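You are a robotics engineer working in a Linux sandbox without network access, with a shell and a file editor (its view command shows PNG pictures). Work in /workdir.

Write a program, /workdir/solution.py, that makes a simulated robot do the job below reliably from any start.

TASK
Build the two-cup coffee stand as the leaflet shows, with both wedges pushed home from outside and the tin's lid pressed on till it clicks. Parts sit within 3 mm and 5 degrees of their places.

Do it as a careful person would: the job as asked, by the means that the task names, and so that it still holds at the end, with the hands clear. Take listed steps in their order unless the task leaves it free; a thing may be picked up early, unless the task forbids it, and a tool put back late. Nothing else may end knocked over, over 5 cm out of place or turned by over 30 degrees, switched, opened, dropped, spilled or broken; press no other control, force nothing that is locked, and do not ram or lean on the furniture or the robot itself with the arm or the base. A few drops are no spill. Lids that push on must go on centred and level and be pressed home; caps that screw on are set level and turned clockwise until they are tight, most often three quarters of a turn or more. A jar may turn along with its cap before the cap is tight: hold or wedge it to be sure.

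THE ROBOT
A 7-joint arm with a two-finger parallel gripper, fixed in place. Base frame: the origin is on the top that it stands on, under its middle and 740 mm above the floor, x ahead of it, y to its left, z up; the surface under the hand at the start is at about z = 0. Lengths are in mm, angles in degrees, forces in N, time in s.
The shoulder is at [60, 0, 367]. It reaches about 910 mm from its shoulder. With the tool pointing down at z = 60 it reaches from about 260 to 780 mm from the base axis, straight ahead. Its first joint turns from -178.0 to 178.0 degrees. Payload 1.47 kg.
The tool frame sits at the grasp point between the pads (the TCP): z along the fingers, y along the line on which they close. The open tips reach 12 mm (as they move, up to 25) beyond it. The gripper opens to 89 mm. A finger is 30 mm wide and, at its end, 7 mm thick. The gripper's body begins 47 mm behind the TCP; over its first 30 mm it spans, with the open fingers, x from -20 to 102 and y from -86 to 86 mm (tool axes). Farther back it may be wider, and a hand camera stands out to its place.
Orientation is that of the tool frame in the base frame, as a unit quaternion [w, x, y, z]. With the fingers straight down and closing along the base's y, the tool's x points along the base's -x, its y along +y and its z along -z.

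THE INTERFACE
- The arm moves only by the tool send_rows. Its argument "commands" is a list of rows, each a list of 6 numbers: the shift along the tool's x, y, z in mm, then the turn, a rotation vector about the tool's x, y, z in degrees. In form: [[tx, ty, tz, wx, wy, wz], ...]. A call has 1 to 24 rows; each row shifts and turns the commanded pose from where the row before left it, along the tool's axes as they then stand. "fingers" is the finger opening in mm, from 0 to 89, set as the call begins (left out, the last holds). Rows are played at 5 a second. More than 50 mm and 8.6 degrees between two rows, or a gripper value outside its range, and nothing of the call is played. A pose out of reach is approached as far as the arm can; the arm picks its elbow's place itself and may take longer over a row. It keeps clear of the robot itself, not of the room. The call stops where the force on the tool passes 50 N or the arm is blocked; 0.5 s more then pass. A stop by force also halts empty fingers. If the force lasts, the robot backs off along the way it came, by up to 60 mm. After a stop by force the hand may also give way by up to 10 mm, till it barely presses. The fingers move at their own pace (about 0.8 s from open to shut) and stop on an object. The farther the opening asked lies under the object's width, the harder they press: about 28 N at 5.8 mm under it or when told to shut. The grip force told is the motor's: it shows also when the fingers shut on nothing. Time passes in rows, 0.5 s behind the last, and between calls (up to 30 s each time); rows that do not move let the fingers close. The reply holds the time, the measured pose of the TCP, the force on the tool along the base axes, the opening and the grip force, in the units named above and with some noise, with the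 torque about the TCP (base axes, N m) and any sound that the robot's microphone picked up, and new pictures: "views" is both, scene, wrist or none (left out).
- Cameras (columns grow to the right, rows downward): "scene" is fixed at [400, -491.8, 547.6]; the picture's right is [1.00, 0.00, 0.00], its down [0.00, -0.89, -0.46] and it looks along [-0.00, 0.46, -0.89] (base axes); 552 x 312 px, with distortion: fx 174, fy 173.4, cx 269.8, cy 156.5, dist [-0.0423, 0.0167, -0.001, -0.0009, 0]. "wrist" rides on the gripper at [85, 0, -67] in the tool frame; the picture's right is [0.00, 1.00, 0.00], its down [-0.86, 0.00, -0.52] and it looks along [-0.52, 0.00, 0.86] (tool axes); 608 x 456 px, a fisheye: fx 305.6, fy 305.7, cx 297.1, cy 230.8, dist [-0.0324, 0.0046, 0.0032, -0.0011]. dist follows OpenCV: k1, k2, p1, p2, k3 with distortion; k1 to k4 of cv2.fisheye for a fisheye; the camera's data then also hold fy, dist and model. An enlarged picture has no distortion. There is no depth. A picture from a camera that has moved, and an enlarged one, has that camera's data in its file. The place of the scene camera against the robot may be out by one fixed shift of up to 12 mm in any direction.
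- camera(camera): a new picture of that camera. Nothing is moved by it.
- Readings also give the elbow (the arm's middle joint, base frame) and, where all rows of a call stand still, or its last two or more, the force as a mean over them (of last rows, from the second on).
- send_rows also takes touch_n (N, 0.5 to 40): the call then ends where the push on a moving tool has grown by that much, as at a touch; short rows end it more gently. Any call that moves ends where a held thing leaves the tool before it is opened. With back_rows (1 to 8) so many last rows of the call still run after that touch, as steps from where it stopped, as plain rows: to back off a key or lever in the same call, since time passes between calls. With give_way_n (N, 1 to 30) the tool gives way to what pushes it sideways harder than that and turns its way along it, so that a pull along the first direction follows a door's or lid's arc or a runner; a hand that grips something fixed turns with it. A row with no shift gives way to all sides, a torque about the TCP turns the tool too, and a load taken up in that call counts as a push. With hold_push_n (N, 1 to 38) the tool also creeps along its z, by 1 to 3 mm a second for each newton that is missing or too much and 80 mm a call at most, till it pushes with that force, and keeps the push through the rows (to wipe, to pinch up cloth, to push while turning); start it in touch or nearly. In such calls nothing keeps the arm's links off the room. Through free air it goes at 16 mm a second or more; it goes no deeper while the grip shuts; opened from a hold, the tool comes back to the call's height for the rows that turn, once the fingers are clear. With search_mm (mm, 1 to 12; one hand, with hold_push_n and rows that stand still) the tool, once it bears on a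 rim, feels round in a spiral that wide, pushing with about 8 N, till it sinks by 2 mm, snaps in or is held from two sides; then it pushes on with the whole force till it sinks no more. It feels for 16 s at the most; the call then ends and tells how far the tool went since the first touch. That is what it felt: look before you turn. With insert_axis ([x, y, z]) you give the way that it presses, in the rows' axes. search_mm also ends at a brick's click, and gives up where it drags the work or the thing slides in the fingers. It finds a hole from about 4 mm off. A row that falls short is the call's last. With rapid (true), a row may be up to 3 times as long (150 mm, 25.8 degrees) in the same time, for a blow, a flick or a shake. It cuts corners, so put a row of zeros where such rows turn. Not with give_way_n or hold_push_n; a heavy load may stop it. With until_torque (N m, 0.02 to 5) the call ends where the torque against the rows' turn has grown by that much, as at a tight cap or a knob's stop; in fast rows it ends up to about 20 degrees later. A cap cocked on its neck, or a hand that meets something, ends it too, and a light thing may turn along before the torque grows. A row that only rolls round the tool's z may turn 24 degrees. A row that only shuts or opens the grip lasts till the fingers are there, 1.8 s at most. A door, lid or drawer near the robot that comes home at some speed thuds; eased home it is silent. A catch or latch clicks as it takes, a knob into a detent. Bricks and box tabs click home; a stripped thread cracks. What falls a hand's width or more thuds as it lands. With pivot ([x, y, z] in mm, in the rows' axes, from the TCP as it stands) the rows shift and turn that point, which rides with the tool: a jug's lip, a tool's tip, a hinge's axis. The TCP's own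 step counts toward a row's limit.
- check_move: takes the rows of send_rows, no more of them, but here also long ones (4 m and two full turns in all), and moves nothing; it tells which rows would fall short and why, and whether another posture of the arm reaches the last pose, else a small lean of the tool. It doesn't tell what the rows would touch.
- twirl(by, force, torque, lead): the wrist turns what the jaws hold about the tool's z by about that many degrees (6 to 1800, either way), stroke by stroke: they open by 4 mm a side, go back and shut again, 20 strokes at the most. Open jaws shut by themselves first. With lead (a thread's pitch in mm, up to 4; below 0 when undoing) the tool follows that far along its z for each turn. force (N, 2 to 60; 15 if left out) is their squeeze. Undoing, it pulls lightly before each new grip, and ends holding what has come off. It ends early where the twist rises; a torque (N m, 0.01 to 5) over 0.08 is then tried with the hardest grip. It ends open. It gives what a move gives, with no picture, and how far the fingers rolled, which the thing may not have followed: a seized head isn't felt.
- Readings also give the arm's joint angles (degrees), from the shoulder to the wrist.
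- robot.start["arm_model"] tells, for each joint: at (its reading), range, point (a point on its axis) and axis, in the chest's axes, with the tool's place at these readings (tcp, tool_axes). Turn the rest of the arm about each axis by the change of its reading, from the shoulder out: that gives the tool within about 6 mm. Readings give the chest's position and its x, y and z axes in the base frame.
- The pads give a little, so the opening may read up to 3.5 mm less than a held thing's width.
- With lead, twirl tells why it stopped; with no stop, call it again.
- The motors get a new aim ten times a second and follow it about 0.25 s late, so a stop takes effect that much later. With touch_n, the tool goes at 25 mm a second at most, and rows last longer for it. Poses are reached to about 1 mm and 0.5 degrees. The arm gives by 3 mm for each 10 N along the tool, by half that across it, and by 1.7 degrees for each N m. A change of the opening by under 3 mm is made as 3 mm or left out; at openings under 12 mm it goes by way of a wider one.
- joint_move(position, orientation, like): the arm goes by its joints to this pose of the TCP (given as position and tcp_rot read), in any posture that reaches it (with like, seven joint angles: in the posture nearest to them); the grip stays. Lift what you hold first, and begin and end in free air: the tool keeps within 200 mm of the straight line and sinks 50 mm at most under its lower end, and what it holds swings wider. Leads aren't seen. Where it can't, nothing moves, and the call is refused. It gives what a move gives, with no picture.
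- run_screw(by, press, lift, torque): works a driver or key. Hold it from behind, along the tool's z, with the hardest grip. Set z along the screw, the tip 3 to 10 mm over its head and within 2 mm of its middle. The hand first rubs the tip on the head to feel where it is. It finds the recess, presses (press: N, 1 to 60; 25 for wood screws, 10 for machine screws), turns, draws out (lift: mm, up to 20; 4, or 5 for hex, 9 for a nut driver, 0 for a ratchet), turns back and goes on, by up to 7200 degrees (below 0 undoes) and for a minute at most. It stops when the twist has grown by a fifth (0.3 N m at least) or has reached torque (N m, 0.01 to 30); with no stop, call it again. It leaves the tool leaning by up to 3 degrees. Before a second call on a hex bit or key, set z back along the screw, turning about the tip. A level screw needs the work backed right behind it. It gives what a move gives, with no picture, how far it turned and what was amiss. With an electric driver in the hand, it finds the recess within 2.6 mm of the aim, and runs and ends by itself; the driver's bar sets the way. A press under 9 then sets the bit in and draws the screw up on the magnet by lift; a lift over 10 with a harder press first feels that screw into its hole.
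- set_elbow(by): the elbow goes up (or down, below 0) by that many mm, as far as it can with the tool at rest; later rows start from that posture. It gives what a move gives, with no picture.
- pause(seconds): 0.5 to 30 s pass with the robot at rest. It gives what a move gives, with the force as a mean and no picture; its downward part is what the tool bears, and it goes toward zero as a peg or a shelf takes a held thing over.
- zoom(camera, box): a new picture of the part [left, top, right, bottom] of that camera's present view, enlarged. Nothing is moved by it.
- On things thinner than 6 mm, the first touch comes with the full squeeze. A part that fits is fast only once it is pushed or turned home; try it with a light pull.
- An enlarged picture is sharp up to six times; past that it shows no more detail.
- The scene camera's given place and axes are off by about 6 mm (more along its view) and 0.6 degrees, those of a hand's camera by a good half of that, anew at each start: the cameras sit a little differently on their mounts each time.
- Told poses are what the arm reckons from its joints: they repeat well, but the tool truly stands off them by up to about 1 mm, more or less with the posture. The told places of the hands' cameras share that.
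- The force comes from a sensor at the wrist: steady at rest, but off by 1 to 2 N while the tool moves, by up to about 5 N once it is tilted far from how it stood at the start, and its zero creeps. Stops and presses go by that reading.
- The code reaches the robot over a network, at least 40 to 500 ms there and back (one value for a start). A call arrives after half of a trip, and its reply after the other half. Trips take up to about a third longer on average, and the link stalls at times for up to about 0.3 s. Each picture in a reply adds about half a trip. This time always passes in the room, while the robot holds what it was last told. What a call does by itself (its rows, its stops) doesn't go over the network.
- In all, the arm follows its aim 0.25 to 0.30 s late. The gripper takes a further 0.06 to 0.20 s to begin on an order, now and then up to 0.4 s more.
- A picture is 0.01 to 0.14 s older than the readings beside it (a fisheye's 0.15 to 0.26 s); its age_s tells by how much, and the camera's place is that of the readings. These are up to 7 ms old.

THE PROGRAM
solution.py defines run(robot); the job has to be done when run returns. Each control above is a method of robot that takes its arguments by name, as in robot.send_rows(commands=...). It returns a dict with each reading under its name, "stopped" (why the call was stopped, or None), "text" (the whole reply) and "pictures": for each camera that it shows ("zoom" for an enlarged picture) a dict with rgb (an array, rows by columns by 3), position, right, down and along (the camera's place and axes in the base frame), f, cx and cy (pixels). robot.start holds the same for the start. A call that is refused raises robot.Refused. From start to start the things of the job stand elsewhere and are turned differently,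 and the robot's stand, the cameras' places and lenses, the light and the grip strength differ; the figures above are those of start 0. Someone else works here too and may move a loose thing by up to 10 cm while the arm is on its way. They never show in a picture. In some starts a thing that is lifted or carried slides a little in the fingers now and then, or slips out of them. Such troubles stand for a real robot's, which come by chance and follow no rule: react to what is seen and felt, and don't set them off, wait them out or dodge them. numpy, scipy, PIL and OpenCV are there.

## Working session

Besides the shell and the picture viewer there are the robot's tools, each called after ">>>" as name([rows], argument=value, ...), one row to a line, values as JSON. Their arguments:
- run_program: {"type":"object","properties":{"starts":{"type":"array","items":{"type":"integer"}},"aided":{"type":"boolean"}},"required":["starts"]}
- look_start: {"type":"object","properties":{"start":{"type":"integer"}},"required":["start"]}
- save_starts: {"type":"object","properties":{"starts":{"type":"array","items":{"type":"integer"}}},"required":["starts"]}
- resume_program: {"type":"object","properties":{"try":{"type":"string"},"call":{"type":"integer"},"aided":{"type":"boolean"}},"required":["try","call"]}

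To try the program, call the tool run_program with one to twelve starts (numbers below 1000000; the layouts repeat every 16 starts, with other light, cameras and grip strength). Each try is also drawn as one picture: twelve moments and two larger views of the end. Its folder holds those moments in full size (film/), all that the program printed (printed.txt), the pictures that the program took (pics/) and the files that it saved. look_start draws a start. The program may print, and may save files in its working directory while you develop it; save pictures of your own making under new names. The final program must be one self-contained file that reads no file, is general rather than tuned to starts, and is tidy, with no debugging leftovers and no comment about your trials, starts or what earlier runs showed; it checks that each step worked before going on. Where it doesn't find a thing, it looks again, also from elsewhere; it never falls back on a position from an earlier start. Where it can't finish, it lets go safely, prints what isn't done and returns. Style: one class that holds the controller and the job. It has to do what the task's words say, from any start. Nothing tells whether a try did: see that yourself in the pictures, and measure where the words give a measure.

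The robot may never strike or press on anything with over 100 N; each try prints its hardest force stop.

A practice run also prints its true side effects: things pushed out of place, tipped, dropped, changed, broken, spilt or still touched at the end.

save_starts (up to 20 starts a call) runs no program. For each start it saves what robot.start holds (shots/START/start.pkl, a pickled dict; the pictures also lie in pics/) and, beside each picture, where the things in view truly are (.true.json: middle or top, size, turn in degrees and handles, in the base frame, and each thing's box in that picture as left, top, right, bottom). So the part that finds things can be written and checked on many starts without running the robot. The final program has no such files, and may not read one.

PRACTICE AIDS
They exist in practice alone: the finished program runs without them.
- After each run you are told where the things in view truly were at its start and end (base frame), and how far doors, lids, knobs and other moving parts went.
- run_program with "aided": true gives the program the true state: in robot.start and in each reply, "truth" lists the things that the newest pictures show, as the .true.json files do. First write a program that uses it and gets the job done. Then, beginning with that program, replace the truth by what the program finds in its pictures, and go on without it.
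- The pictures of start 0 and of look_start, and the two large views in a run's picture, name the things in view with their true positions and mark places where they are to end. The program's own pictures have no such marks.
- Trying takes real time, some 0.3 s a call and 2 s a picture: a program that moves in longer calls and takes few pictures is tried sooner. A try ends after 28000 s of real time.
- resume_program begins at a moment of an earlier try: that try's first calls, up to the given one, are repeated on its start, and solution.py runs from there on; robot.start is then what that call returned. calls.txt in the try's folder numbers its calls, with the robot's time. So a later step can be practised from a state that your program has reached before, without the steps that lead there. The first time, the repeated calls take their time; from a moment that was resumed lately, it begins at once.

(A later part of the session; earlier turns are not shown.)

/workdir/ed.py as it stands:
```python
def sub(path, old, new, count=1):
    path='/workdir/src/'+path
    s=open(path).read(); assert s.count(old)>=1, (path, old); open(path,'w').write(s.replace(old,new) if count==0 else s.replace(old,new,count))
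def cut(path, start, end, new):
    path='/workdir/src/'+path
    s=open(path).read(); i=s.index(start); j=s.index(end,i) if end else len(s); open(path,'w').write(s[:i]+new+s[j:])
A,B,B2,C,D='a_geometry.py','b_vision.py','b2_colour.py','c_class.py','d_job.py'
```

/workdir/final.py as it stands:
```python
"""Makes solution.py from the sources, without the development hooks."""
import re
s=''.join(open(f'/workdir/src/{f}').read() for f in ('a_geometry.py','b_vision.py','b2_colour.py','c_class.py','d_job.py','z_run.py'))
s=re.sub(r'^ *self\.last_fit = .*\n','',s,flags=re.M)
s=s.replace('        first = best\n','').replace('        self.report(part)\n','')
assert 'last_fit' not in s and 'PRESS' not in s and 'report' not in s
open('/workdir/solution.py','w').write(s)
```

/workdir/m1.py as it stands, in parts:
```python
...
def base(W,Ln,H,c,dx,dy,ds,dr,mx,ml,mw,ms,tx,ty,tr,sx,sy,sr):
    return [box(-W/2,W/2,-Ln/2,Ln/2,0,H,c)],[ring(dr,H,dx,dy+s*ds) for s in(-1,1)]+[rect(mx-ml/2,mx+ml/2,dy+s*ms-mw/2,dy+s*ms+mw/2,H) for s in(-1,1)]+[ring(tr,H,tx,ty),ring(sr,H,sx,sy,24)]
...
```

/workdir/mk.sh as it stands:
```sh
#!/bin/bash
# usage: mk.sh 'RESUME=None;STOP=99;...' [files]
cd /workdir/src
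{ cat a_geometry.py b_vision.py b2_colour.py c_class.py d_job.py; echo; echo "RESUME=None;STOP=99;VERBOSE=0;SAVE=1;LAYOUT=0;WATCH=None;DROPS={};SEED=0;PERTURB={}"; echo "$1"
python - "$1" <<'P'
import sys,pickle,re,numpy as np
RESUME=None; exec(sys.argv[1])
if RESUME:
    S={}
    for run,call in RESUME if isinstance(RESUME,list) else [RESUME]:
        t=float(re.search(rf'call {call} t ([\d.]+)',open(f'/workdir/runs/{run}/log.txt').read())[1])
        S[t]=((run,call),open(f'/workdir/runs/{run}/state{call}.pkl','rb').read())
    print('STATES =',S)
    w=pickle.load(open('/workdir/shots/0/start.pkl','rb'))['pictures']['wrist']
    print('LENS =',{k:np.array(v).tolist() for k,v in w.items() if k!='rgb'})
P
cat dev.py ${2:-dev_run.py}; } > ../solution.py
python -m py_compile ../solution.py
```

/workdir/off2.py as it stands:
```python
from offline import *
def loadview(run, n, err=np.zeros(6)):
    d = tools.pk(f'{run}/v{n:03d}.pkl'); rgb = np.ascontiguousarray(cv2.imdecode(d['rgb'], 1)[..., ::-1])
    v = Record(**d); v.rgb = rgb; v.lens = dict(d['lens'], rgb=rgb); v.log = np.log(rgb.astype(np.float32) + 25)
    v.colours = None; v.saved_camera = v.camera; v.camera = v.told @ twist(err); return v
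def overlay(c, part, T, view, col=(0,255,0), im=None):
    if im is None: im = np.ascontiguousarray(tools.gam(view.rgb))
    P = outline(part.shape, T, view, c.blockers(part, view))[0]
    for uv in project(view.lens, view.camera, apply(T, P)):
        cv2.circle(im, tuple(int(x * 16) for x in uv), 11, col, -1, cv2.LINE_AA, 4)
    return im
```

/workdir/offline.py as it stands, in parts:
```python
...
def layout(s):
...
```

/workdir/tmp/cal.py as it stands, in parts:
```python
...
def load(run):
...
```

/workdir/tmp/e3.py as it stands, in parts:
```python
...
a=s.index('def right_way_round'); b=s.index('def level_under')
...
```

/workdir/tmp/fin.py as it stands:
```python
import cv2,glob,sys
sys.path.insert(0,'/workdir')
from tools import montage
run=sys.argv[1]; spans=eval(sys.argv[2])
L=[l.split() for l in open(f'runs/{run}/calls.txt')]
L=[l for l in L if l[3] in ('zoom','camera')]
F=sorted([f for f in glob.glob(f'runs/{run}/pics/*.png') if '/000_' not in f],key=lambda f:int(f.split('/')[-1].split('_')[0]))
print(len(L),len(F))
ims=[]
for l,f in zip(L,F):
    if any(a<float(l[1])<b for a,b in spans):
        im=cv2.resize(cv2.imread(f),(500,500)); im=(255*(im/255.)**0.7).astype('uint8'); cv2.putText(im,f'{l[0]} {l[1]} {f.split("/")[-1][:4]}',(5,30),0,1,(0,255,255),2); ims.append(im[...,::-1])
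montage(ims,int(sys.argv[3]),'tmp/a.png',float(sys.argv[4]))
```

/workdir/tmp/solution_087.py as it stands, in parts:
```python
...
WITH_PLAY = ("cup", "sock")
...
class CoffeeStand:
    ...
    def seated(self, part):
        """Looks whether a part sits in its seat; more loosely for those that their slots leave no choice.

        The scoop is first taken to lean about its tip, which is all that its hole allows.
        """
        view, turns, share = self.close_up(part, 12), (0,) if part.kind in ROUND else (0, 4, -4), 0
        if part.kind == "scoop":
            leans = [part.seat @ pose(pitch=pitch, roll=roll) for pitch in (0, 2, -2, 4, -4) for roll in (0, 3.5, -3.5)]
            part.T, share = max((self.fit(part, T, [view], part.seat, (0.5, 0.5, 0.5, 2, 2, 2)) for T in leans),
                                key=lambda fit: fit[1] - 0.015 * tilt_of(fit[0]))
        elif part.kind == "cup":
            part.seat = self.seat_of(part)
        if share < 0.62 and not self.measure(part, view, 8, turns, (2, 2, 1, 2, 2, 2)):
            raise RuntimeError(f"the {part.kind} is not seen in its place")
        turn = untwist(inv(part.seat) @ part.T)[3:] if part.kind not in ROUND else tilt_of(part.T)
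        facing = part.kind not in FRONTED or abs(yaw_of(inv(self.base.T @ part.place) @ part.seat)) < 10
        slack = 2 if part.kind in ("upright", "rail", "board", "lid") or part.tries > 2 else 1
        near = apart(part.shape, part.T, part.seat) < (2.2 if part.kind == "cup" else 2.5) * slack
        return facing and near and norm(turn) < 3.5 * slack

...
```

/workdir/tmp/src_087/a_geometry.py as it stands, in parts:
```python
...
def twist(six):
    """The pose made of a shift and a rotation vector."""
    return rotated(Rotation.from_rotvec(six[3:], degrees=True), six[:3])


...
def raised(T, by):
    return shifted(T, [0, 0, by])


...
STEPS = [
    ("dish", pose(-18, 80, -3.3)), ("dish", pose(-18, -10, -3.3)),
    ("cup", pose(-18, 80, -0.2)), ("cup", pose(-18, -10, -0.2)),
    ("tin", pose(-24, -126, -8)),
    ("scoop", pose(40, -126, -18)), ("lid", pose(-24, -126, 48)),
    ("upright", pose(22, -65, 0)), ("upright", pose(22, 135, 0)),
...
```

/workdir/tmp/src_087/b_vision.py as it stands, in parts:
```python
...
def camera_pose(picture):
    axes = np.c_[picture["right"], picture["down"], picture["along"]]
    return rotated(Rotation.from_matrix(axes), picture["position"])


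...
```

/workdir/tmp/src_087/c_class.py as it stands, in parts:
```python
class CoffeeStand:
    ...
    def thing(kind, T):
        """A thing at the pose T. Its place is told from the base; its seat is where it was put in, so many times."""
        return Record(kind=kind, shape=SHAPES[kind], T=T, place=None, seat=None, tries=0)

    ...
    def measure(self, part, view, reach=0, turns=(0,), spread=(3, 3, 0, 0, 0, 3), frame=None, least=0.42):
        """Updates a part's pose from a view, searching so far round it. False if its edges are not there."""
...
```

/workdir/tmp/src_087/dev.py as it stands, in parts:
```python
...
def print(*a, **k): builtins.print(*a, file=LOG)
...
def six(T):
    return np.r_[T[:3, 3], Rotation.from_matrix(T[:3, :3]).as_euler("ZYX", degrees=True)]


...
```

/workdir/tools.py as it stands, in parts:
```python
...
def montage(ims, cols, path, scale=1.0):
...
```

```bash
cd /workdir && grep -E "cal |cup|base|SEATED|==" runs/089_start111/log.txt | sed -E 's/ +/ /g' | cut -c1-170 | tail -42; ls runs/087_start111/pics | grep -E "^(231|233|239|248|249|289|291)_"; cat runs/087_start111/pics/248_*.json
```

```text
 cal [ 1.67 0.02 2.22 -0.2 0.15 -0.03] [ 315.2 -250.14 27.8 -0.09 0. 0. ] 0.89 from [ 319.8 -247.55 27.8 0.07 0. 0. ]
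 v22 cup ok 0.84 at [ 87.8 -362.4 0. 23.7 -0. -0. ] d [-0.6 0.9 0. -0. -0. 2.9] TRUE[ 0.8 -0.4 -0. ] y1 t0/0
 v23 cup ok 0.86 at [ 104. -575.8 0. 7.5 -0. -0. ] d [ 0.3 0.4 0. -0. -0. 0.1] TRUE[ 0.4 0.2 -0. ] y-1 t0/0
 thing cup [ 78.2 -366.6 29. 23.7]
 thing cup [ 93.6 -577.2 29. 7.5]
== 0 dish: call 76 t 148.8 cpu 69
 v33 base ok 0.91 at [ 315.1 -250.4 27.8 -0.1 -0. 0. ] d [-0.1 -0.3 0. 0. -0. -0. ]
 SEATED dish [ 0. -0.1 0.5 0.3 -0.1 -0. ] nominal [ 0.08 -0.09 0.54] []
== 1 dish: call 106 t 191.8 cpu 72
 v38 base ok 0.65 at [ 315. -251.1 27.8 -0.2 -0. 0. ] d [-0.1 -0.7 0. 0. -0. -0. ]
 SEATED dish [-0.6 -0.6 0.5 0.2 -0.1 -0. ] nominal [-0.56 -0.61 0.46] []
== 2 clear: call 137 t 236.3 cpu 75
== 3 cup: call 186 t 319.0 cpu 81
 grip cup #0 lean 0 yaw 24 spin 0 room 24.4
 v47 cup ok 0.76 at [ 87.7 -363. 0. 26.3 -0. -0. ] d [-0.3 -0.5 0. 0. -0. 2.6] TRUE[ 0.7 0.6 -0. ] y-1 t0/0
 v48 cup ok 0.80 at [ 87.3 -362.9 0. 25.6 -0. 0. ] d [-0.3 0.2 0. 0. -0. -0.7] TRUE[ 1.1 0.5 -0. ] y-1 t0/0
 v49 held cup 0.76 0.78 at [ 298.6 -170.4 85.3 -0.2 -1.3 0. ] d [-0.9 -0.9 -0.1 0. 0.1 1.3] TRUE[-0.5 0.4 -0. ] y-1 t0/1
 v50 base ok 0.92 at [ 314.1 -250.1 27.8 -0.1 -0. 0. ] d [-0.9 0.9 0. -0. -0. 0. ]
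 v51 base ok 0.83 at [ 314.9 -250. 27.8 -0.1 -0. 0. ] d [ 0.7 0.1 0. -0. 0. 0. ]
 v53 base ok 0.94 at [ 314.7 -250.3 27.8 -0.1 -0. 0. ] d [-0.2 -0.3 0. -0. -0. 0. ]
 v52 cup ok 0.91 at [ 296.8 -170.3 27.8 -1.2 -0.3 -0.4] d [ 0. -0. 0.2 -0.4 -0.3 -1.1] TRUE[-0.2 0.8 0.3] y1 t0/1
 SEATED cup [ 0. -0. 0.2 -0.4 -0.3 -1.1] nominal [ 0.03 -0.05 0.16] []
== 4 cup: call 222 t 366.7 cpu 86
 grip cup #0 lean 0 yaw 8 spin 0 room 25.0
 v55 cup ok 0.74 at [ 104.1 -576.4 0. 6.5 -0. -0. ] d [ 0. -0.6 -0. -0. -0. -1. ] TRUE[ 0.3 0.5 -0. ] y0 t0/0
 v56 cup ok 0.76 at [ 104.1 -575.8 0. 6.6 -0. -0. ] d [ 0.1 0.5 0. 0. -0. 0.1] TRUE[ 0.3 0. -0. ] y0 t0/0
 v57 held cup 0.72 0.76 at [ 297.3 -259.8 84.5 0.1 -1.6 0.1] d [ 0.1 -0.4 0.1 -0. 0. 1.8] TRUE[-0. -0.1 -0.2] y1 t0/2
 v58 base ok 0.90 at [ 314.5 -250.4 27.8 -0.1 -0. 0. ] d [-0.1 -0.1 0. -0. -0. 0. ]
 v59 base ok 0.80 at [ 314.4 -250.5 27.8 -0.1 -0. 0. ] d [-0.1 -0.1 0. -0. 0. 0. ]
 v61 base ok 0.87 at [ 314.8 -250.8 27.8 -0.1 -0. 0. ] d [ 0.3 -0.3 0. -0. -0. -0. ]
 v60 cup ok 0.88 at [ 295.7 -261. 27.7 0.5 -0.3 -0.5] d [-1.1 -0.3 0.1 -0.5 -0.3 0.5] TRUE[-0.1 0.9 0.4] y1 t0/1
 SEATED cup [-1.1 -0.3 0.1 -0.5 -0.3 0.5] nominal [-1.06 -0.31 0.06] []
== 5 tin: call 258 t 417.5 cpu 90
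 v62 cup ok 0.89 at [ 296.8 -169.5 27.8 -1.2 -0.3 -0.4] d [-0.1 1.3 0. 0. -0. 0. ] TRUE[-0.2 0. 0.3] y1 t0/1
 v63 cup ok 0.84 at [ 295.6 -261.6 27.7 0.6 -0.3 -0.5] d [-0.1 -0.5 -0. 0. -0. 0.2] TRUE[0. 1.4 0.4] y0 t0/1
 v67 base ok 0.83 at [ 315. -251. 27.8 -0.1 -0. 0. ] d [ 0.2 -0.2 0. 0. -0. -0. ]
 SEATED tin [-0.3 -1.7 1.2 0.3 0.3 0.2] nominal [-0.28 -1.73 1.24] []
== end: call 293 t 476.1 cpu 94
231_zoom.json
231_zoom.png
233_zoom.json
233_zoom.png
239_zoom.json
239_zoom.png
248_zoom.json
248_zoom.png
249_zoom.json
249_zoom.png
289_zoom.json
289_zoom.png
291_zoom.json
291_zoom.png
{"position": [211.1, -168.9, 230.8], "right": [0.002, 1.0, -0.0013], "down": [0.8581, -0.001, 0.5135], "along": [0.5135, -0.0021, -0.8581], "f": 875.1, "cx": 316.5, "cy": 442.6, "age_s": 0.253}
```

```bash
cd /workdir && cat > tmp/cup_test.py <<'E'
import sys; sys.path.insert(0,'/workdir')
from off2 import *
c = layout(15)
st = tools.pk('runs/089_start111/state222.pkl')
ref = loadview('runs/089_start111', 52)
def pic(n, width):
    lens = {k: np.array(v) if isinstance(v, list) else v for k, v in json.load(open(f'runs/087_start111/pics/{n}_zoom.json')).items()}
    rgb = np.ascontiguousarray(cv2.imread(f'runs/087_start111/pics/{n}_zoom.png')[..., ::-1]); lens['rgb'] = rgb
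    told = camera_pose(lens)
    return Record(lens=lens, rgb=rgb, log=np.log(rgb.astype(np.float32) + 25), told=told, camera=told @ twist(st['camera_error']), width=width, colours=None, tool=told @ inv(st['mount']))
c.things = [c.thing(k, T) for k, T, p in ref.things]; c.base = c.things[0]
cup = [t for t in c.things if t.kind == 'cup' and t.T[0,3] > 250][0]; seat = c.base.T @ STEPS[2][1]; B = c.base.T
ims=[]
for n, w, held in ((231, 54, 1), (233, 54, 1), (239, 54, 1), (248, 72, 0), (249, 72, 0), (289, 72, 0)):
    v = pic(n, w); print(n, 'tool', six(v.tool))
    if n in (233, 239, 249):
        cup.T = raised(seat, v.tool[2,3]-80.6) if held else seat
        c.base.T = B; c.measure(c.base, v, reach=5, spread=(1, 1, 0, 0, 0, 0.1), frame=seat, least=0.4); print('   base', c.last_fit.share, six(c.last_fit.T))
        im = overlay(c, c.base, c.base.T, v); c.base.T = B
    else: im = None
    cup.T = raised(seat, v.tool[2,3]-80.6) if held else seat
    for sp in ((2, 2, 1, 2, 2, 2), (2,2,0.2,0.2,0.2,2)):
        T0 = cup.T; c.measure(cup, v, 8, (0, 4, -4), sp); print('   cup', sp, round(c.last_fit.share,2), six(c.last_fit.T)); T1 = cup.T; cup.T = T0
        if sp[2]==1: im = overlay(c, cup, T1, v, (255,255,0), im)
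    ims.append(cv2.resize(im,(600,600)))
tools.montage(ims, 3, 'tmp/a.png', 0.9)
E
python tmp/cup_test.py
```

```text
231 tool [ 296.87 -170.5   137.25  179.9    -0.29 -179.91]
   cup (2, 2, 1, 2, 2, 2) 0.82 [ 298.35 -170.3    85.17   -0.65   -0.97    0.11]
   cup (2, 2, 0.2, 0.2, 0.2, 2) 0.75 [ 299.14 -171.79   84.23   -2.69   -0.01    0.02]
233 tool [ 297.68 -170.74  104.76  179.88   -0.28 -179.9 ]
   base 0.9437483189494673 [ 315.17 -249.81   27.8    -0.1    -0.      0.  ]
   cup (2, 2, 1, 2, 2, 2) 0.83 [ 298.9  -170.18   52.6    -0.36   -0.71    0.31]
   cup (2, 2, 0.2, 0.2, 0.2, 2) 0.79 [ 298.69 -170.56   51.78   -0.54   -0.01   -0.01]
239 tool [ 297.92 -170.15   80.71  179.89   -0.24 -179.88]
   base 0.9006129521919881 [ 315.21 -249.53   27.8    -0.11   -0.      0.  ]
   cup (2, 2, 1, 2, 2, 2) 0.87 [ 299.02 -170.09   28.88   -0.74   -0.95   -0.03]
   cup (2, 2, 0.2, 0.2, 0.2, 2) 0.88 [ 298.8  -169.98   27.72   -0.63    0.      0.  ]
248 tool [ 298.44 -168.71  160.83  179.92   -0.23 -179.88]
   cup (2, 2, 1, 2, 2, 2) 0.89 [ 299.41 -167.94   27.8    -0.4    -0.38    0.48]
   cup (2, 2, 0.2, 0.2, 0.2, 2) 0.86 [ 299.22 -168.3    27.62   -0.47   -0.01    0.02]
249 tool [ 298.43 -168.81  160.83  179.92   -0.24 -179.88]
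   base 0.9486388911248441 [ 315.38 -249.78   27.8    -0.11   -0.      0.  ]
   cup (2, 2, 1, 2, 2, 2) 0.9 [ 299.19 -169.41   28.53   -0.94   -0.27   -0.54]
   cup (2, 2, 0.2, 0.2, 0.2, 2) 0.85 [ 299.55 -168.5    27.62   -0.34   -0.01    0.01]
289 tool [ 309.38 -185.9   295.99  -36.43   -1.12 -179.95]
   cup (2, 2, 1, 2, 2, 2) 0.85 [ 300.02 -168.05   28.03   -0.95   -0.73    0.79]
   cup (2, 2, 0.2, 0.2, 0.2, 2) 0.82 [ 299.32 -168.52   27.6    -1.11    0.01    0.01]
```

View /workdir/tmp/a.png

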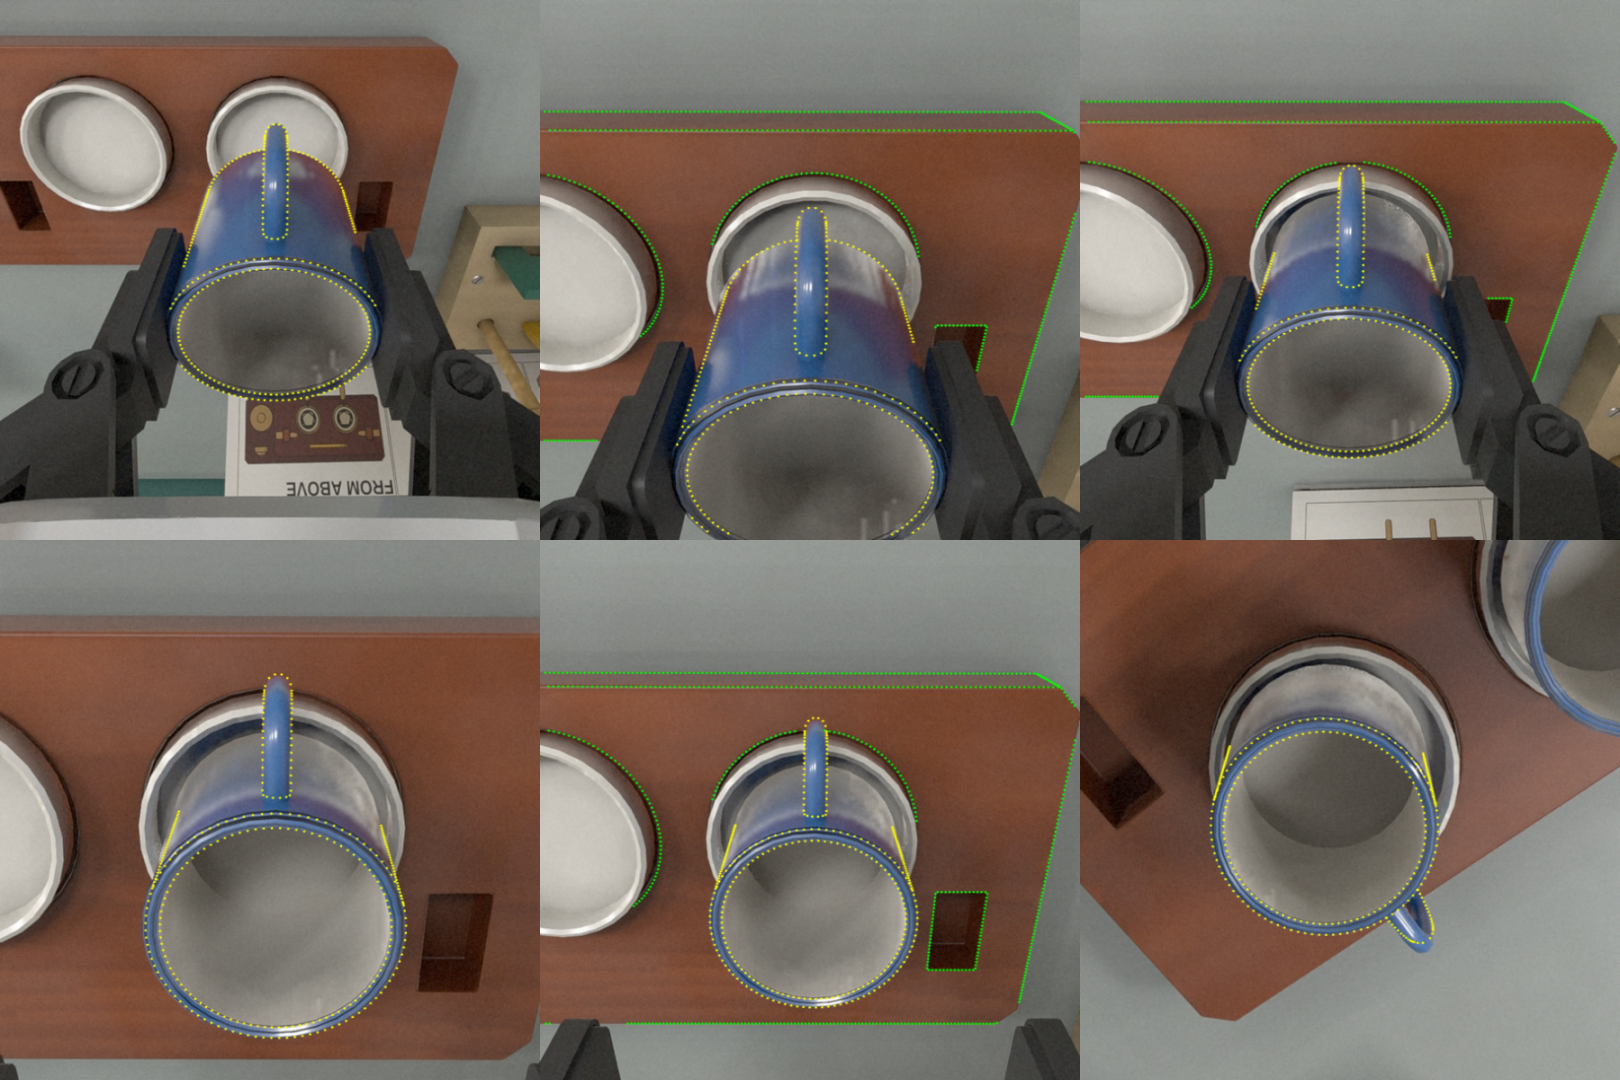

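```bash
cd /workdir && sed -n 96,145p src/c_class.py; for f in runs/0[5-8]*/log.txt; do n=$(grep -c "^   #" $f); [ $n -gt 300 ] && echo $f $n; done | tail; cat tmp/sec.sh
```

```text
    def note(self, reply):
        w, x, y, z = reply["tcp_rot"]
        self.tool = rotated(Rotation.from_quat([x, y, z, w]), reply["position"])
        self.width = reply["gripper_width"]
        self.reply = reply
        self.sounds.append(reply.get("heard"))

    def send(self, rows, **options):
        self.note(self.robot.send_rows(commands=rows, **options))
        self.carry_along()

    def carry_along(self):
        """Keeps the held part's pose up to date, and notices when it has left the fingers."""
        if self.held:
            self.held.part.T = self.tool @ self.held.T
            if self.width < self.held.width - max(2.5, 0.3 * self.held.width):
                part = self.held.part
                part.T, self.held, self.aim = self.held.origin, None, self.tool
                raise RuntimeError(f"the {part.kind} slipped out of the fingers")

    def move(self, goal, touch=None, pace=40):
        """Moves straight to the goal, with touch only till the push has grown by so much. True if it got there."""
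        start, rows = self.aim, rows_along(self.aim, goal, pace) + [[0.0] * 6]
        for first in range(0, len(rows), 24):
            self.send(rows[first:first + 24], **({"touch_n": touch} if touch else {}))
            if self.reply["stopped"] or norm(self.tool[:3, 3] - goal[:3, 3]) > 6 and first + 24 >= len(rows):
                way = goal[:3, 3] - start[:3, 3]
                self.aim = between(start, goal, np.clip((self.tool - start)[:3, 3] @ way / (way @ way + 1e-9), 0, 1))
                if norm((self.aim - self.tool)[:3, 3]) > 3:
                    self.aim = self.tool
                return False
        self.aim = goal
        return True

    def go(self, goal, touch=None, pace=40):
        """A move through what should be free air."""
        start = self.aim
        if goal is None:
            raise RuntimeError("a pose is out of reach")
        if not self.move(goal, touch, pace):
            reason = self.reply["stopped"] or "out of reach"
            self.move(between(self.aim, start, min(1, 15 / (norm((start - self.aim)[:3, 3]) + 1e-9))))
            raise RuntimeError(f"a move ended early: {reason}")

    def feasible(self, rows):
        return "fall short" not in self.robot.check_move(commands=rows)["text"]

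    def fingers(self, opening):
        self.send([[0.0] * 6] * 2, fingers=float(np.clip(opening, 0, 89)))

runs/054_start54/log.txt 672
runs/068_start85/log.txt 772
sec () 
{ 
    awk -v a="== $3 " -v b="== $(($3+1)) " 'index($0,a)==1{p=1} index($0,b)==1{p=0} p' runs/0$1_start$2/log.txt | sed 's/stopped in row \([0-9]*\): the force on the tool changed by as much as was asked; th\?/TOUCH\1/; s/ q\[[^]]*\]//; s/ | t: .*//; s/  */ /g; s/send_ //' | grep -v "^Trying again" | cut -c1-${5:-170} | head -${4:-30}
}
```

```bash
cd /workdir && grep -h "SEATED cup" runs/06[4-9]_*/log.txt runs/07*/log.txt | sed -E 's/[][]/ /g' | awk '{d=sqrt($3*$3+$4*$4); n++; sx+=$3; sy+=$4; sxx+=$3*$3; syy+=$4*$4; h[int(d*2)]++} END {print n, sx/n, sy/n, sqrt(sxx/n), sqrt(syy/n); for(i=0;i<10;i++) printf "%.1f:%d ", i/2, h[i]; print ""}'; grep -h "SEATED sock" runs/06[4-9]_*/log.txt runs/07*/log.txt | sed -E 's/[][]/ /g' | awk '{d=sqrt($3*$3+$4*$4); n++; sx+=$3; sy+=$4; sxx+=$3*$3; syy+=$4*$4; h[int(d*2)]++} END {print n, sx/n, sy/n, sqrt(sxx/n), sqrt(syy/n); for(i=0;i<10;i++) printf "%.1f:%d ", i/2, h[i]; print ""}'
```

```text
49 -0.861224 0.0714286 1.24982 0.729411
0.0:3 0.5:15 1.0:16 1.5:8 2.0:5 2.5:1 3.0:1 3.5:0 4.0:0 4.5:0 
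37 0.027027 -0.27027 0.478737 0.827239
0.0:10 0.5:16 1.0:7 1.5:2 2.0:2 2.5:0 3.0:0 3.5:0 4.0:0 4.5:0 
```

```bash
cd /workdir && source tmp/sec.sh; sec 68 85 3 70 130 | tail -32; sec 68 85 4 70 130 | tail -24;  sec 68 85 17 90 130 | tail -24
```

```text
== 3 cup: call 212 t 309.8 cpu 62
 v54 dish ok 0.97 at [297.6 -68.9 24.6 0.1 0.1 0.3] d [ 1.1 1.4 -0. -0. 0. 0.1]
 grip cup #0 lean 0 yaw 14 spin 0 room 12.2
 v55 cup ok 0.80 at [ 180.8 -379.5 0. 14.5 -0. 0. ] d [-3.1 -2. 0. -0. -0. 0.9]
 v56 cup ok 0.82 at [ 181.2 -379.2 0. 14.7 -0. 0. ] d [ 0.4 0.2 0. 0. -0. 0.2]
 v57 held cup 0.70 0.77 at [298.4 -70.5 85.2 0. -1.5 0.1] d [-1. 0.1 0. -0. 0. 1.4]
 v58 dish ok 0.96 at [295.6 -69.1 24.6 0. 0.1 0.3] d [-0.9 1.2 -0. -0. 0. 0. ]
 #237 t347.9 {'touch_n': 4} p[295.1, -70.0, 80.9] F[-0.1, 0.5, 0.2] w56.0/27.7 TOUCH10 
 before press [ 0.64 0.26 2.19 -0.02 -0.24 0.21]
 #239 t350.5 {'touch_n': 4} p[295.4, -69.8, 81.0] F[0.0, 0.8, 0.3] w56.0/27.0 TOUCH5 
 after press [ 0.74 0.16 0.49 -0.02 -0.24 0.21]
 v59 cup ok 0.87 at [295.7 -70.1 28.8 -0.4 -0.2 -0.6] d [-0.4 -0.4 1.1 -0.6 -0.2 -0.5]
 SEATED cup [-0.4 -0.4 1.1 -0.6 -0.2 -0.5] nominal [-0.94 0.28 1.16] []
== 4 cup: call 246 t 358.8 cpu 65
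 v60 dish ok 0.97 at [ 296.7 -159.2 24.6 -0.1 0.2 0.3] d [-0.4 0.4 -0. 0. -0. -0.1]
 grip cup #0 lean 0 yaw -12 spin 0 room 25.0
 v61 cup ok 0.78 at [ 139.3 -476.6 0. -10.9 -0. 0. ] d [ 0.3 1.9 0. 0. -0. 1.3]
 v62 cup ok 0.72 at [ 139.3 -476.6 0. -11.2 -0. 0. ] d [ 0. -0. 0. -0. -0. -0.2]
 v63 held cup 0.68 0.80 at [ 297.4 -160.2 84.4 -0.1 -1.4 -0.1] d [ 0. -0.2 -0.1 -0. 0.1 1.3]
 v64 dish ok 0.95 at [ 295.7 -159.7 24.6 -0. 0.2 0.3] d [-1.4 -0. -0. -0. 0. 0. ]
 #271 t395.0 {'touch_n': 4} p[297.0, -160.6, 81.0] F[-0.3, 0.9, 0.7] w56.0/28.2 TOUCH10 
 before press [-0.48 0.59 2.67 -0.03 0.07 0.13]
 #273 t397.3 {'touch_n': 4} p[296.7, -160.2, 81.0] F[-0.3, 0.9, 0.1] w56.0/27.6 TOUCH4 
 after press [ 0.12 0.09 0.67 -0.03 0.07 0.13]
 v65 cup ok 0.91 at [ 295.6 -160.4 28.7 -0.9 -0.1 -0.5] d [-0.6 -0.3 1. -0.5 -0.1 -0.9]
 SEATED cup [-0.6 -0.3 1. -0.5 -0.1 -0.9] nominal [-1.09 0.06 1.14] []
== 17 sock: call 774 t 1128.0 cpu 119
 v142 collar ok 1.00 at [298.2 -68.6 190.7 60. 0.1 0.5] d [ 0.6 1.1 -0. -0. 0. 0.1]
 grip sock #2 lean 12 yaw 180 spin 0 room 10.4
 v143 sock ok 0.83 at [ 460.5 -441.7 110. -0. -0. 0. ] d [ 0.6 0.2 -0. 0. 0. 0.1]
 v144 sock ok 0.88 at [ 461. -442.1 110. -0.1 -0. 0. ] d [ 0.5 -0.4 0. 0. 0. -0.1]
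 v145 held sock 0.79 0.79 at [297. -69.3 349.9 -0.1 -0.2 0. ] d [-0.1 -0. -0.1 0. 0.1 -0. ]
 v146 collar ok 1.00 at [299.3 -69.8 190.7 59.9 0.1 0.5] d [ 0.1 -0.5 0. 0. -0. -0. ]
 #800 t1168.7 {'touch_n': 4} p[238.9, -69.9, 225.4] F[0.6, 1.1, 1.2] w11.2/28.2 TOUCH5 
 #801 t1169.6 {} p[239.3, -69.8, 227.4] F[1.0, 1.0, 0.2] w11.2/27.5 {'heard': 'thud'}
 before press [ 0.22 -0.22 1.11 -0.07 -0.13 -0.11]
 after press [ 0.02 -0.32 -5.09 -0.07 -0.13 -0.11]
 v147 sock ok 0.87 at [298.8 -69.5 211.1 0.4 0.1 0. ] d [ 0.5 0.3 -0.5 0. 0.1 0.4]
 SEATED sock [ 0.5 0.3 -0.5 0. 0.1 0.4] nominal [ 1.61 0.19 -1.16] ['thud']
```

```bash
cd /workdir && grep -c REFUSED runs/089_start111/log.txt; ./mk.sh 'STOP=5;SAVE=1;VERBOSE=1;RESUME=("089_start111",186)'
```

```text
0
```

>>> resume_program(try="089_start111", call=185, aided=true)

```text
start 111: the program ran to its end; ended at 425 s after 73 calls; force stops 0; side effects: none; picture: runs/090_start111/film.png
truly, at the start (base frame, mm): drip dish middle [321.0, -486.0, 8.0], turned -90.0 degrees; enamel cup middle [79.0, -367.0, 29.0], turned -65.0 degrees; stand upright middle [440.0, 195.0, 116.0], turned -90.0 degrees; locking wedge middle [173.0, -106.0, 12.0], turned -83.0 degrees; brass collar middle [187.0, -724.0, 11.0], turned -121.0 degrees; flannel coffee sock middle [433.0, -542.0, 72.0], turned -90.0 degrees; drip dish middle [322.0, -579.0, 8.0], turned -86.0 degrees; enamel cup middle [94.0, -577.0, 29.0], turned -83.0 degrees; stand upright middle [440.0, 130.0, 116.0], turned -90.0 degrees; locking wedge middle [177.0, -214.0, 12.0], turned 86.0 degrees; brass collar middle [216.0, -617.0, 11.0], turned -63.0 degrees; flannel coffee sock middle [433.0, -628.0, 72.0], turned -90.0 degrees; name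 rail middle [375.0, 95.0, 36.0], turned -90.0 degrees; stand top board middle [207.0, 125.0, 7.0], turned -88.0 degrees; painted crest middle [445.0, 55.0, 42.0], turned -90.0 degrees; wooden coffee scoop middle [448.0, -17.0, 62.0], turned -90.0 degrees
truly, at the end (base frame, mm): drip dish middle [297.0, -170.0, 32.0], turned -64.0 degrees; enamel cup middle [286.0, -170.0, 57.0], turned -91.0 degrees; stand upright middle [440.0, 195.0, 116.0], turned -90.0 degrees; locking wedge middle [60.0, -480.0, 12.0], turned -113.0 degrees; brass collar middle [187.0, -724.0, 11.0], turned -121.0 degrees; flannel coffee sock middle [433.0, -542.0, 72.0], turned -90.0 degrees; drip dish middle [296.0, -261.0, 32.0], turned -88.0 degrees; enamel cup middle [286.0, -261.0, 57.0], turned -90.0 degrees; stand upright middle [440.0, 130.0, 116.0], turned -90.0 degrees; locking wedge middle [240.0, -501.0, 12.0], turned 86.0 degrees; brass collar middle [216.0, -617.0, 11.0], turned -63.0 degrees; flannel coffee sock middle [433.0, -628.0, 72.0], turned -90.0 degrees; name rail middle [375.0, 95.0, 36.0], turned -90.0 degrees; stand top board middle [207.0, 125.0, 7.0], turned -88.0 degrees; painted crest middle [445.0, 55.0, 42.0], turned -90.0 degrees; wooden coffee scoop middle [448.0, -17.0, 62.0], turned -90.0 degrees
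```

```bash
cd /workdir && source tmp/sec.sh; sec 90 111 3 70 140 | tail -22; sec 90 111 4 70 140 | tail -25
```

```text
 v49 held cup 0.76 0.78 at [ 299. -170.8 85.8 -0. -1.7 -0.1] d [-1. -1.1 -0.1 0. 0.1 1.8] TRUE[-0.7 -0.3 -0.4] y0 t0/2
 #206 t347.6 {'touch_n': 4} p[297.1, -171.5, 105.3] F[-0.2, 0.4, 0.0] w55.9/27.3 
 v50 base ok 0.86 at [ 314.6 -250.1 27.8 -0.1 -0. 0. ] d [-0.4 1. -0. 0. -0. 0. ]
 #208 t349.2 {'touch_n': 6} p[296.9, -170.3, 100.9] F[-0.2, 0.2, 0.0] w55.9/27.8 
 #209 t350.4 {'touch_n': 6} p[296.9, -170.2, 97.6] F[-0.4, 0.1, 0.0] w55.9/27.8 
 #210 t351.4 {'touch_n': 6} p[296.9, -170.3, 95.7] F[-0.2, 0.2, -0.1] w55.9/27.7 
 #211 t352.5 {'touch_n': 6} p[296.8, -170.3, 93.4] F[-0.2, 0.1, 0.0] w55.9/27.4 
 #212 t354.8 {'touch_n': 4} p[296.8, -170.4, 80.9] F[-0.1, 0.2, 0.0] w55.9/27.1 
 v51 base ok 0.90 at [ 314.5 -250.1 27.8 -0.1 -0. 0. ] d [-0.1 -0. 0. -0. 0. 0. ]
 #214 t356.4 {'touch_n': 6} p[297.0, -170.5, 81.0] F[-0.2, 0.2, -0.1] w55.9/27.7 
 before press [ 0.33 -0.1 1.72 0.04 -0.09 0.23]
 #215 t357.5 {'touch_n': 4} p[297.1, -170.6, 80.9] F[-0.3, 0.3, 0.9] w55.9/27.8 TOUCH2 
 after press [ 0.43 -0.3 1.62 0.04 -0.1 0.11]
 #216 t359.4 {'fingers': 59.0} p[297.1, -170.6, 80.9] F[-0.3, 0.1, 0.7] w59.3/0.0 
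 #217 t360.4 {'fingers': 63.0} p[297.1, -170.5, 80.8] F[-0.3, 0.2, 0.7] w63.1/0.1 
 #218 t361.9 {} p[297.1, -170.5, 105.2] F[-0.2, 0.5, 0.5] w63.1/0.1 
 #219 t363.1 {'fingers': 72.0} p[297.2, -170.5, 105.2] F[-0.3, 0.4, 0.5] w71.8/0.1 
 #220 t364.4 {} p[299.3, -170.3, 160.8] F[-0.3, 0.2, 0.6] w71.8/0.1 
 v53 base ok 0.92 at [ 314.7 -250.2 27.8 -0.1 -0. 0. ] d [ 0.3 -0.1 0. 0. -0. -0. ]
 v52 cup ok 0.91 at [ 296.3 -170.8 28.8 -1. -0.2 -0.5] d [-0.6 -0.6 1.2 -0.5 -0.2 -0.9] TRUE[ 0.3 0.3 -0.8] y0 t0/1
 SEATED cup [-0.6 -0.6 1.2 -0.5 -0.2 -0.9] nominal [-0.62 -0.58 1.19] []
 #223 t366.8 {'fingers': 71.8} p[299.3, -170.3, 160.7] F[-0.1, 0.4, 0.6] w71.8/0.1 
 #239 t391.8 joint {} p[297.3, -259.6, 207.8] F[-0.3, 0.2, 0.1] w55.9/27.8 
 #240 t393.0 {} p[297.1, -260.5, 137.3] F[-0.4, 0.2, 0.2] w55.9/27.4 
 v57 held cup 0.73 0.82 at [ 298.5 -260.4 85.2 -0. -1.2 -0.1] d [-1. -0.6 -0.1 0. 0.1 1.3] TRUE[-0.4 0.3 0.1] y0 t0/1
 #242 t396.6 {'touch_n': 4} p[296.0, -259.7, 106.1] F[-0.2, 0.4, 0.1] w55.9/27.6 
 v58 base ok 0.85 at [ 314.6 -250.4 27.8 -0.1 -0. 0. ] d [-0.1 -0.2 0. -0. 0. 0. ]
 #244 t398.2 {'touch_n': 6} p[296.3, -260.5, 101.0] F[-0.3, 0.3, 0.2] w55.9/27.0 
 #245 t399.2 {'touch_n': 6} p[296.2, -260.6, 98.1] F[-0.2, 0.2, 0.0] w55.9/27.5 
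 #246 t400.3 {'touch_n': 6} p[296.3, -260.6, 96.3] F[0.0, 0.2, 0.1] w55.9/27.7 
 #247 t401.4 {'touch_n': 6} p[296.1, -260.6, 93.8] F[-0.3, 0.1, 0.2] w55.9/27.5 
 #248 t403.6 {'touch_n': 4} p[295.9, -260.0, 81.6] F[-0.2, 0.2, 0.1] w55.9/27.5 
 v59 base ok 0.82 at [ 314.6 -250.5 27.8 -0.1 -0. 0. ] d [ 0. -0.1 0. -0. 0. 0. ]
 #250 t405.2 {'touch_n': 6} p[296.2, -260.9, 81.6] F[-0.1, 0.3, 0.1] w55.9/28.0 
 before press [ 0.07 -0.65 1.92 0.1 -0.06 -0.34]
 #251 t406.6 {'touch_n': 4} p[296.3, -260.9, 81.3] F[0.1, 0.4, 1.0] w55.9/27.4 TOUCH4 
 after press [ 0.17 -0.55 1.62 0.1 -0.06 -0.22]
 #252 t408.4 {'fingers': 59.0} p[296.3, -260.9, 81.3] F[-0.2, 0.3, 0.7] w59.3/0.0 
 #253 t409.5 {'fingers': 63.0} p[295.9, -260.0, 80.9] F[-0.1, 0.2, 0.7] w63.1/0.0 
 #254 t410.9 {} p[296.0, -260.7, 106.1] F[-0.1, 0.0, 0.5] w63.1/0.0 
 #255 t412.2 {'fingers': 72.0} p[295.9, -260.6, 106.0] F[-0.1, 0.2, 0.5] w71.8/0.2 
 #256 t413.5 {} p[297.4, -260.2, 161.1] F[-0.2, 0.3, 0.3] w71.8/0.1 
 v61 base ok 0.88 at [ 314.6 -250.7 27.8 -0.1 -0. 0. ] d [-0. -0.2 0. -0. -0. -0. ]
 v60 cup ok 0.87 at [ 295.8 -261.1 28.6 -0.2 -0.1 -0.5] d [-0.9 -0.4 1. -0.5 -0.1 -0.1] TRUE[ 0.8 -0.2 -0.6] y0 t0/1
 SEATED cup [-0.9 -0.4 1. -0.5 -0.1 -0.1] nominal [-0.87 -0.38 1.04] []
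 #259 t425.1 {'touch_n': 15} p[297.6, -260.4, 405.6] F[-0.2, 0.1, 0.6] w71.8/0.0 
== end: call 259 t 425.1 cpu 11
```

```bash
cd /workdir && python tmp/fin.py 087_start110 "[(640,860)]" 8 0.36
```

```text
165 165
```

View /workdir/tmp/a.png

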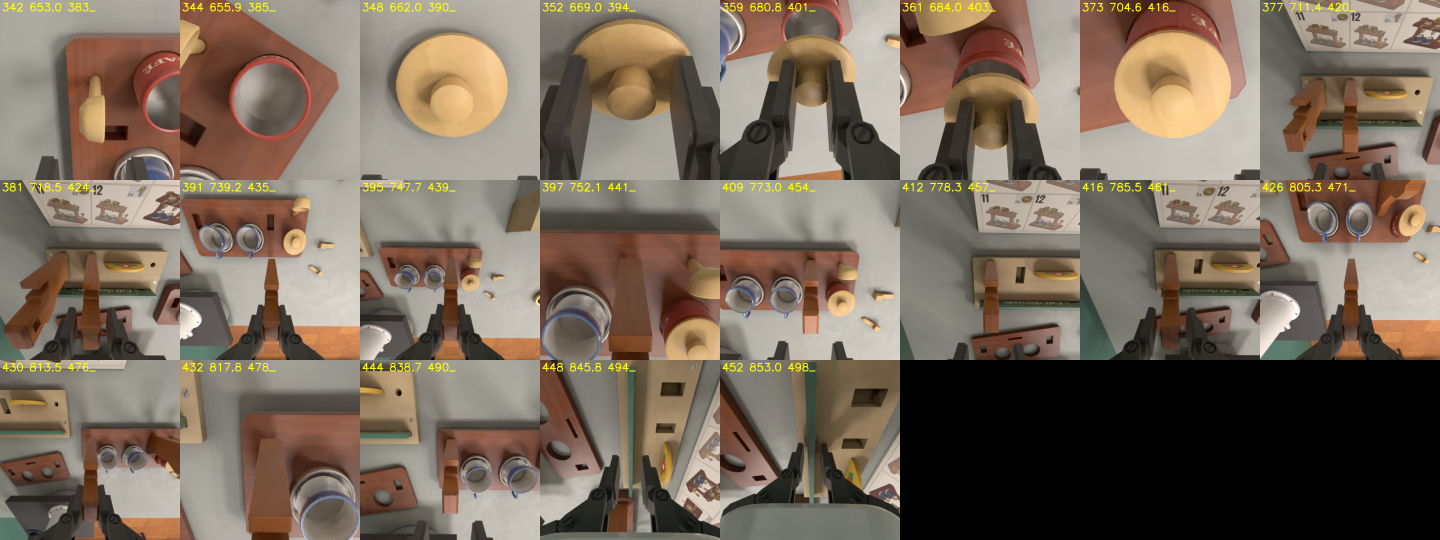

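```bash
cd /workdir && sed -n 361,373p runs/087_start110/calls.txt | tr '\n' ';'; grep -h "'touch_n': 38" runs/0[67]*/log.txt | sed -E 's/.*F\[([^]]*)\].*/\1/' | awk -F, '{printf "%d ", $3}'; cat > solution.py <<'E'
def run(robot):
    print(robot.start["text"][:700])
E
```

```text
361 684.0 s zoom;362 685.8 s send_rows;363 687.1 s send_rows;364 688.5 s send_rows;365 689.9 s send_rows;366 692.2 s send_rows;367 695.2 s send_rows;368 697.6 s send_rows;369 699.1 s send_rows;370 701.0 s send_rows;371 702.6 s send_rows;372 704.2 s send_rows;373 704.6 s zoom;2 0 1 3 0 1 0 2 2 1 2 0 1 1 2 1 2 0 1 2 
```

>>> resume_program(try="087_start110", call=367)

```text
start 110: the program ran to its end; ended at 695 s after 0 calls; force stops 1, the hardest at 50 N; side effects: cf lid is still touched; picture: runs/091_start110/film.png
truly, at the start (base frame, mm): drip dish middle [206.0, -501.0, 8.0], turned -121.0 degrees; enamel cup middle [88.0, -468.0, 29.0], turned -108.0 degrees; stand upright middle [440.0, 195.0, 116.0], turned -90.0 degrees; locking wedge middle [157.0, -159.0, 12.0], turned -91.0 degrees; brass collar middle [188.0, -711.0, 11.0], turned -89.0 degrees; flannel coffee sock middle [433.0, -542.0, 72.0], turned -90.0 degrees; drip dish middle [312.0, -501.0, 8.0], turned -80.0 degrees; enamel cup middle [144.0, -608.0, 29.0], turned -91.0 degrees; stand upright middle [440.0, 130.0, 116.0], turned -90.0 degrees; locking wedge middle [199.0, -165.0, 12.0], turned 60.0 degrees; brass collar middle [337.0, -733.0, 11.0], turned -82.0 degrees; flannel coffee sock middle [433.0, -628.0, 72.0], turned -90.0 degrees; name rail middle [375.0, 95.0, 36.0], turned -90.0 degrees; stand top board middle [221.0, 117.0, 7.0], turned -79.0 degrees; painted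 crest middle [445.0, 55.0, 42.0], turned -90.0 degrees; wooden coffee scoop middle [448.0, -17.0, 62.0], turned -90.0 degrees
truly, at the end (base frame, mm): drip dish middle [298.0, -260.0, 32.0], turned -117.0 degrees; enamel cup middle [285.0, -170.0, 57.0], turned -91.0 degrees; stand upright middle [440.0, 195.0, 116.0], turned -90.0 degrees; locking wedge middle [280.0, -499.0, 12.0], turned -91.0 degrees; brass collar middle [188.0, -711.0, 11.0], turned -89.0 degrees; flannel coffee sock middle [433.0, -542.0, 72.0], turned -90.0 degrees; drip dish middle [298.0, -170.0, 32.0], turned -84.0 degrees; enamel cup middle [286.0, -260.0, 57.0], turned -91.0 degrees; stand upright middle [440.0, 130.0, 116.0], turned -90.0 degrees; locking wedge middle [200.0, -480.0, 12.0], turned 60.0 degrees; brass collar middle [337.0, -733.0, 11.0], turned -82.0 degrees; flannel coffee sock middle [433.0, -628.0, 72.0], turned -90.0 degrees; name rail middle [375.0, 95.0, 36.0], turned -90.0 degrees; stand top board middle [221.0, 117.0, 7.0], turned -79.0 degrees; painted crest middle [445.0, 55.0, 42.0], turned -90.0 degrees; wooden coffee scoop middle [358.0, -376.0, 66.0], turned -90.0 degrees
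t: 695.2
position: [292.8, -377.4, 112.7]
tcp_rot: [-0.003, 0.991, -0.132, 0.001]
force: [-0.2, 0.6, 0.7]
moment: [0.02, 0.0, 0.03]
gripper_width: 19.5
finger_force: 28.3
joint angles: [-56.2, 18.4, -2.1, 134.3, 1.9, 27.4, -44.7]
elbow: [137.9, -118.8, 629.3]
joints allow a turn about the tool's z of: [260.0, -170.0]
chest position: [0.0, 0.0, 367.0]
chest axes: [[1.0, 0.0, 0.0], [0.0, 1.0, 0.0], [0.0, 0.0, 1.0]]
heard: snap
stops so far: 1, the hardest at 50 N
stopped in row 10: the force on the tool changed by as much as was asked; the commanded pose now lies on the row's line, as far along as the tool got
```

```bash
cd /workdir && python - <<'E'
from ed import *
sub(D,'''(2.2 if part.kind == "cup" else 2.5) * slack''','''(2 if part.kind in WITH_PLAY else 2.5) * slack''')
E
python final.py && awk 'length>120' solution.py; diff solution.py tmp/solution_087.py; python -m py_compile solution.py && cp solution.py tmp/solution_092.py
```

```text
1821c1821
<         near = apart(part.shape, part.T, part.seat) < (2 if part.kind in WITH_PLAY else 2.5) * slack
---
>         near = apart(part.shape, part.T, part.seat) < (2.2 if part.kind == "cup" else 2.5) * slack
```

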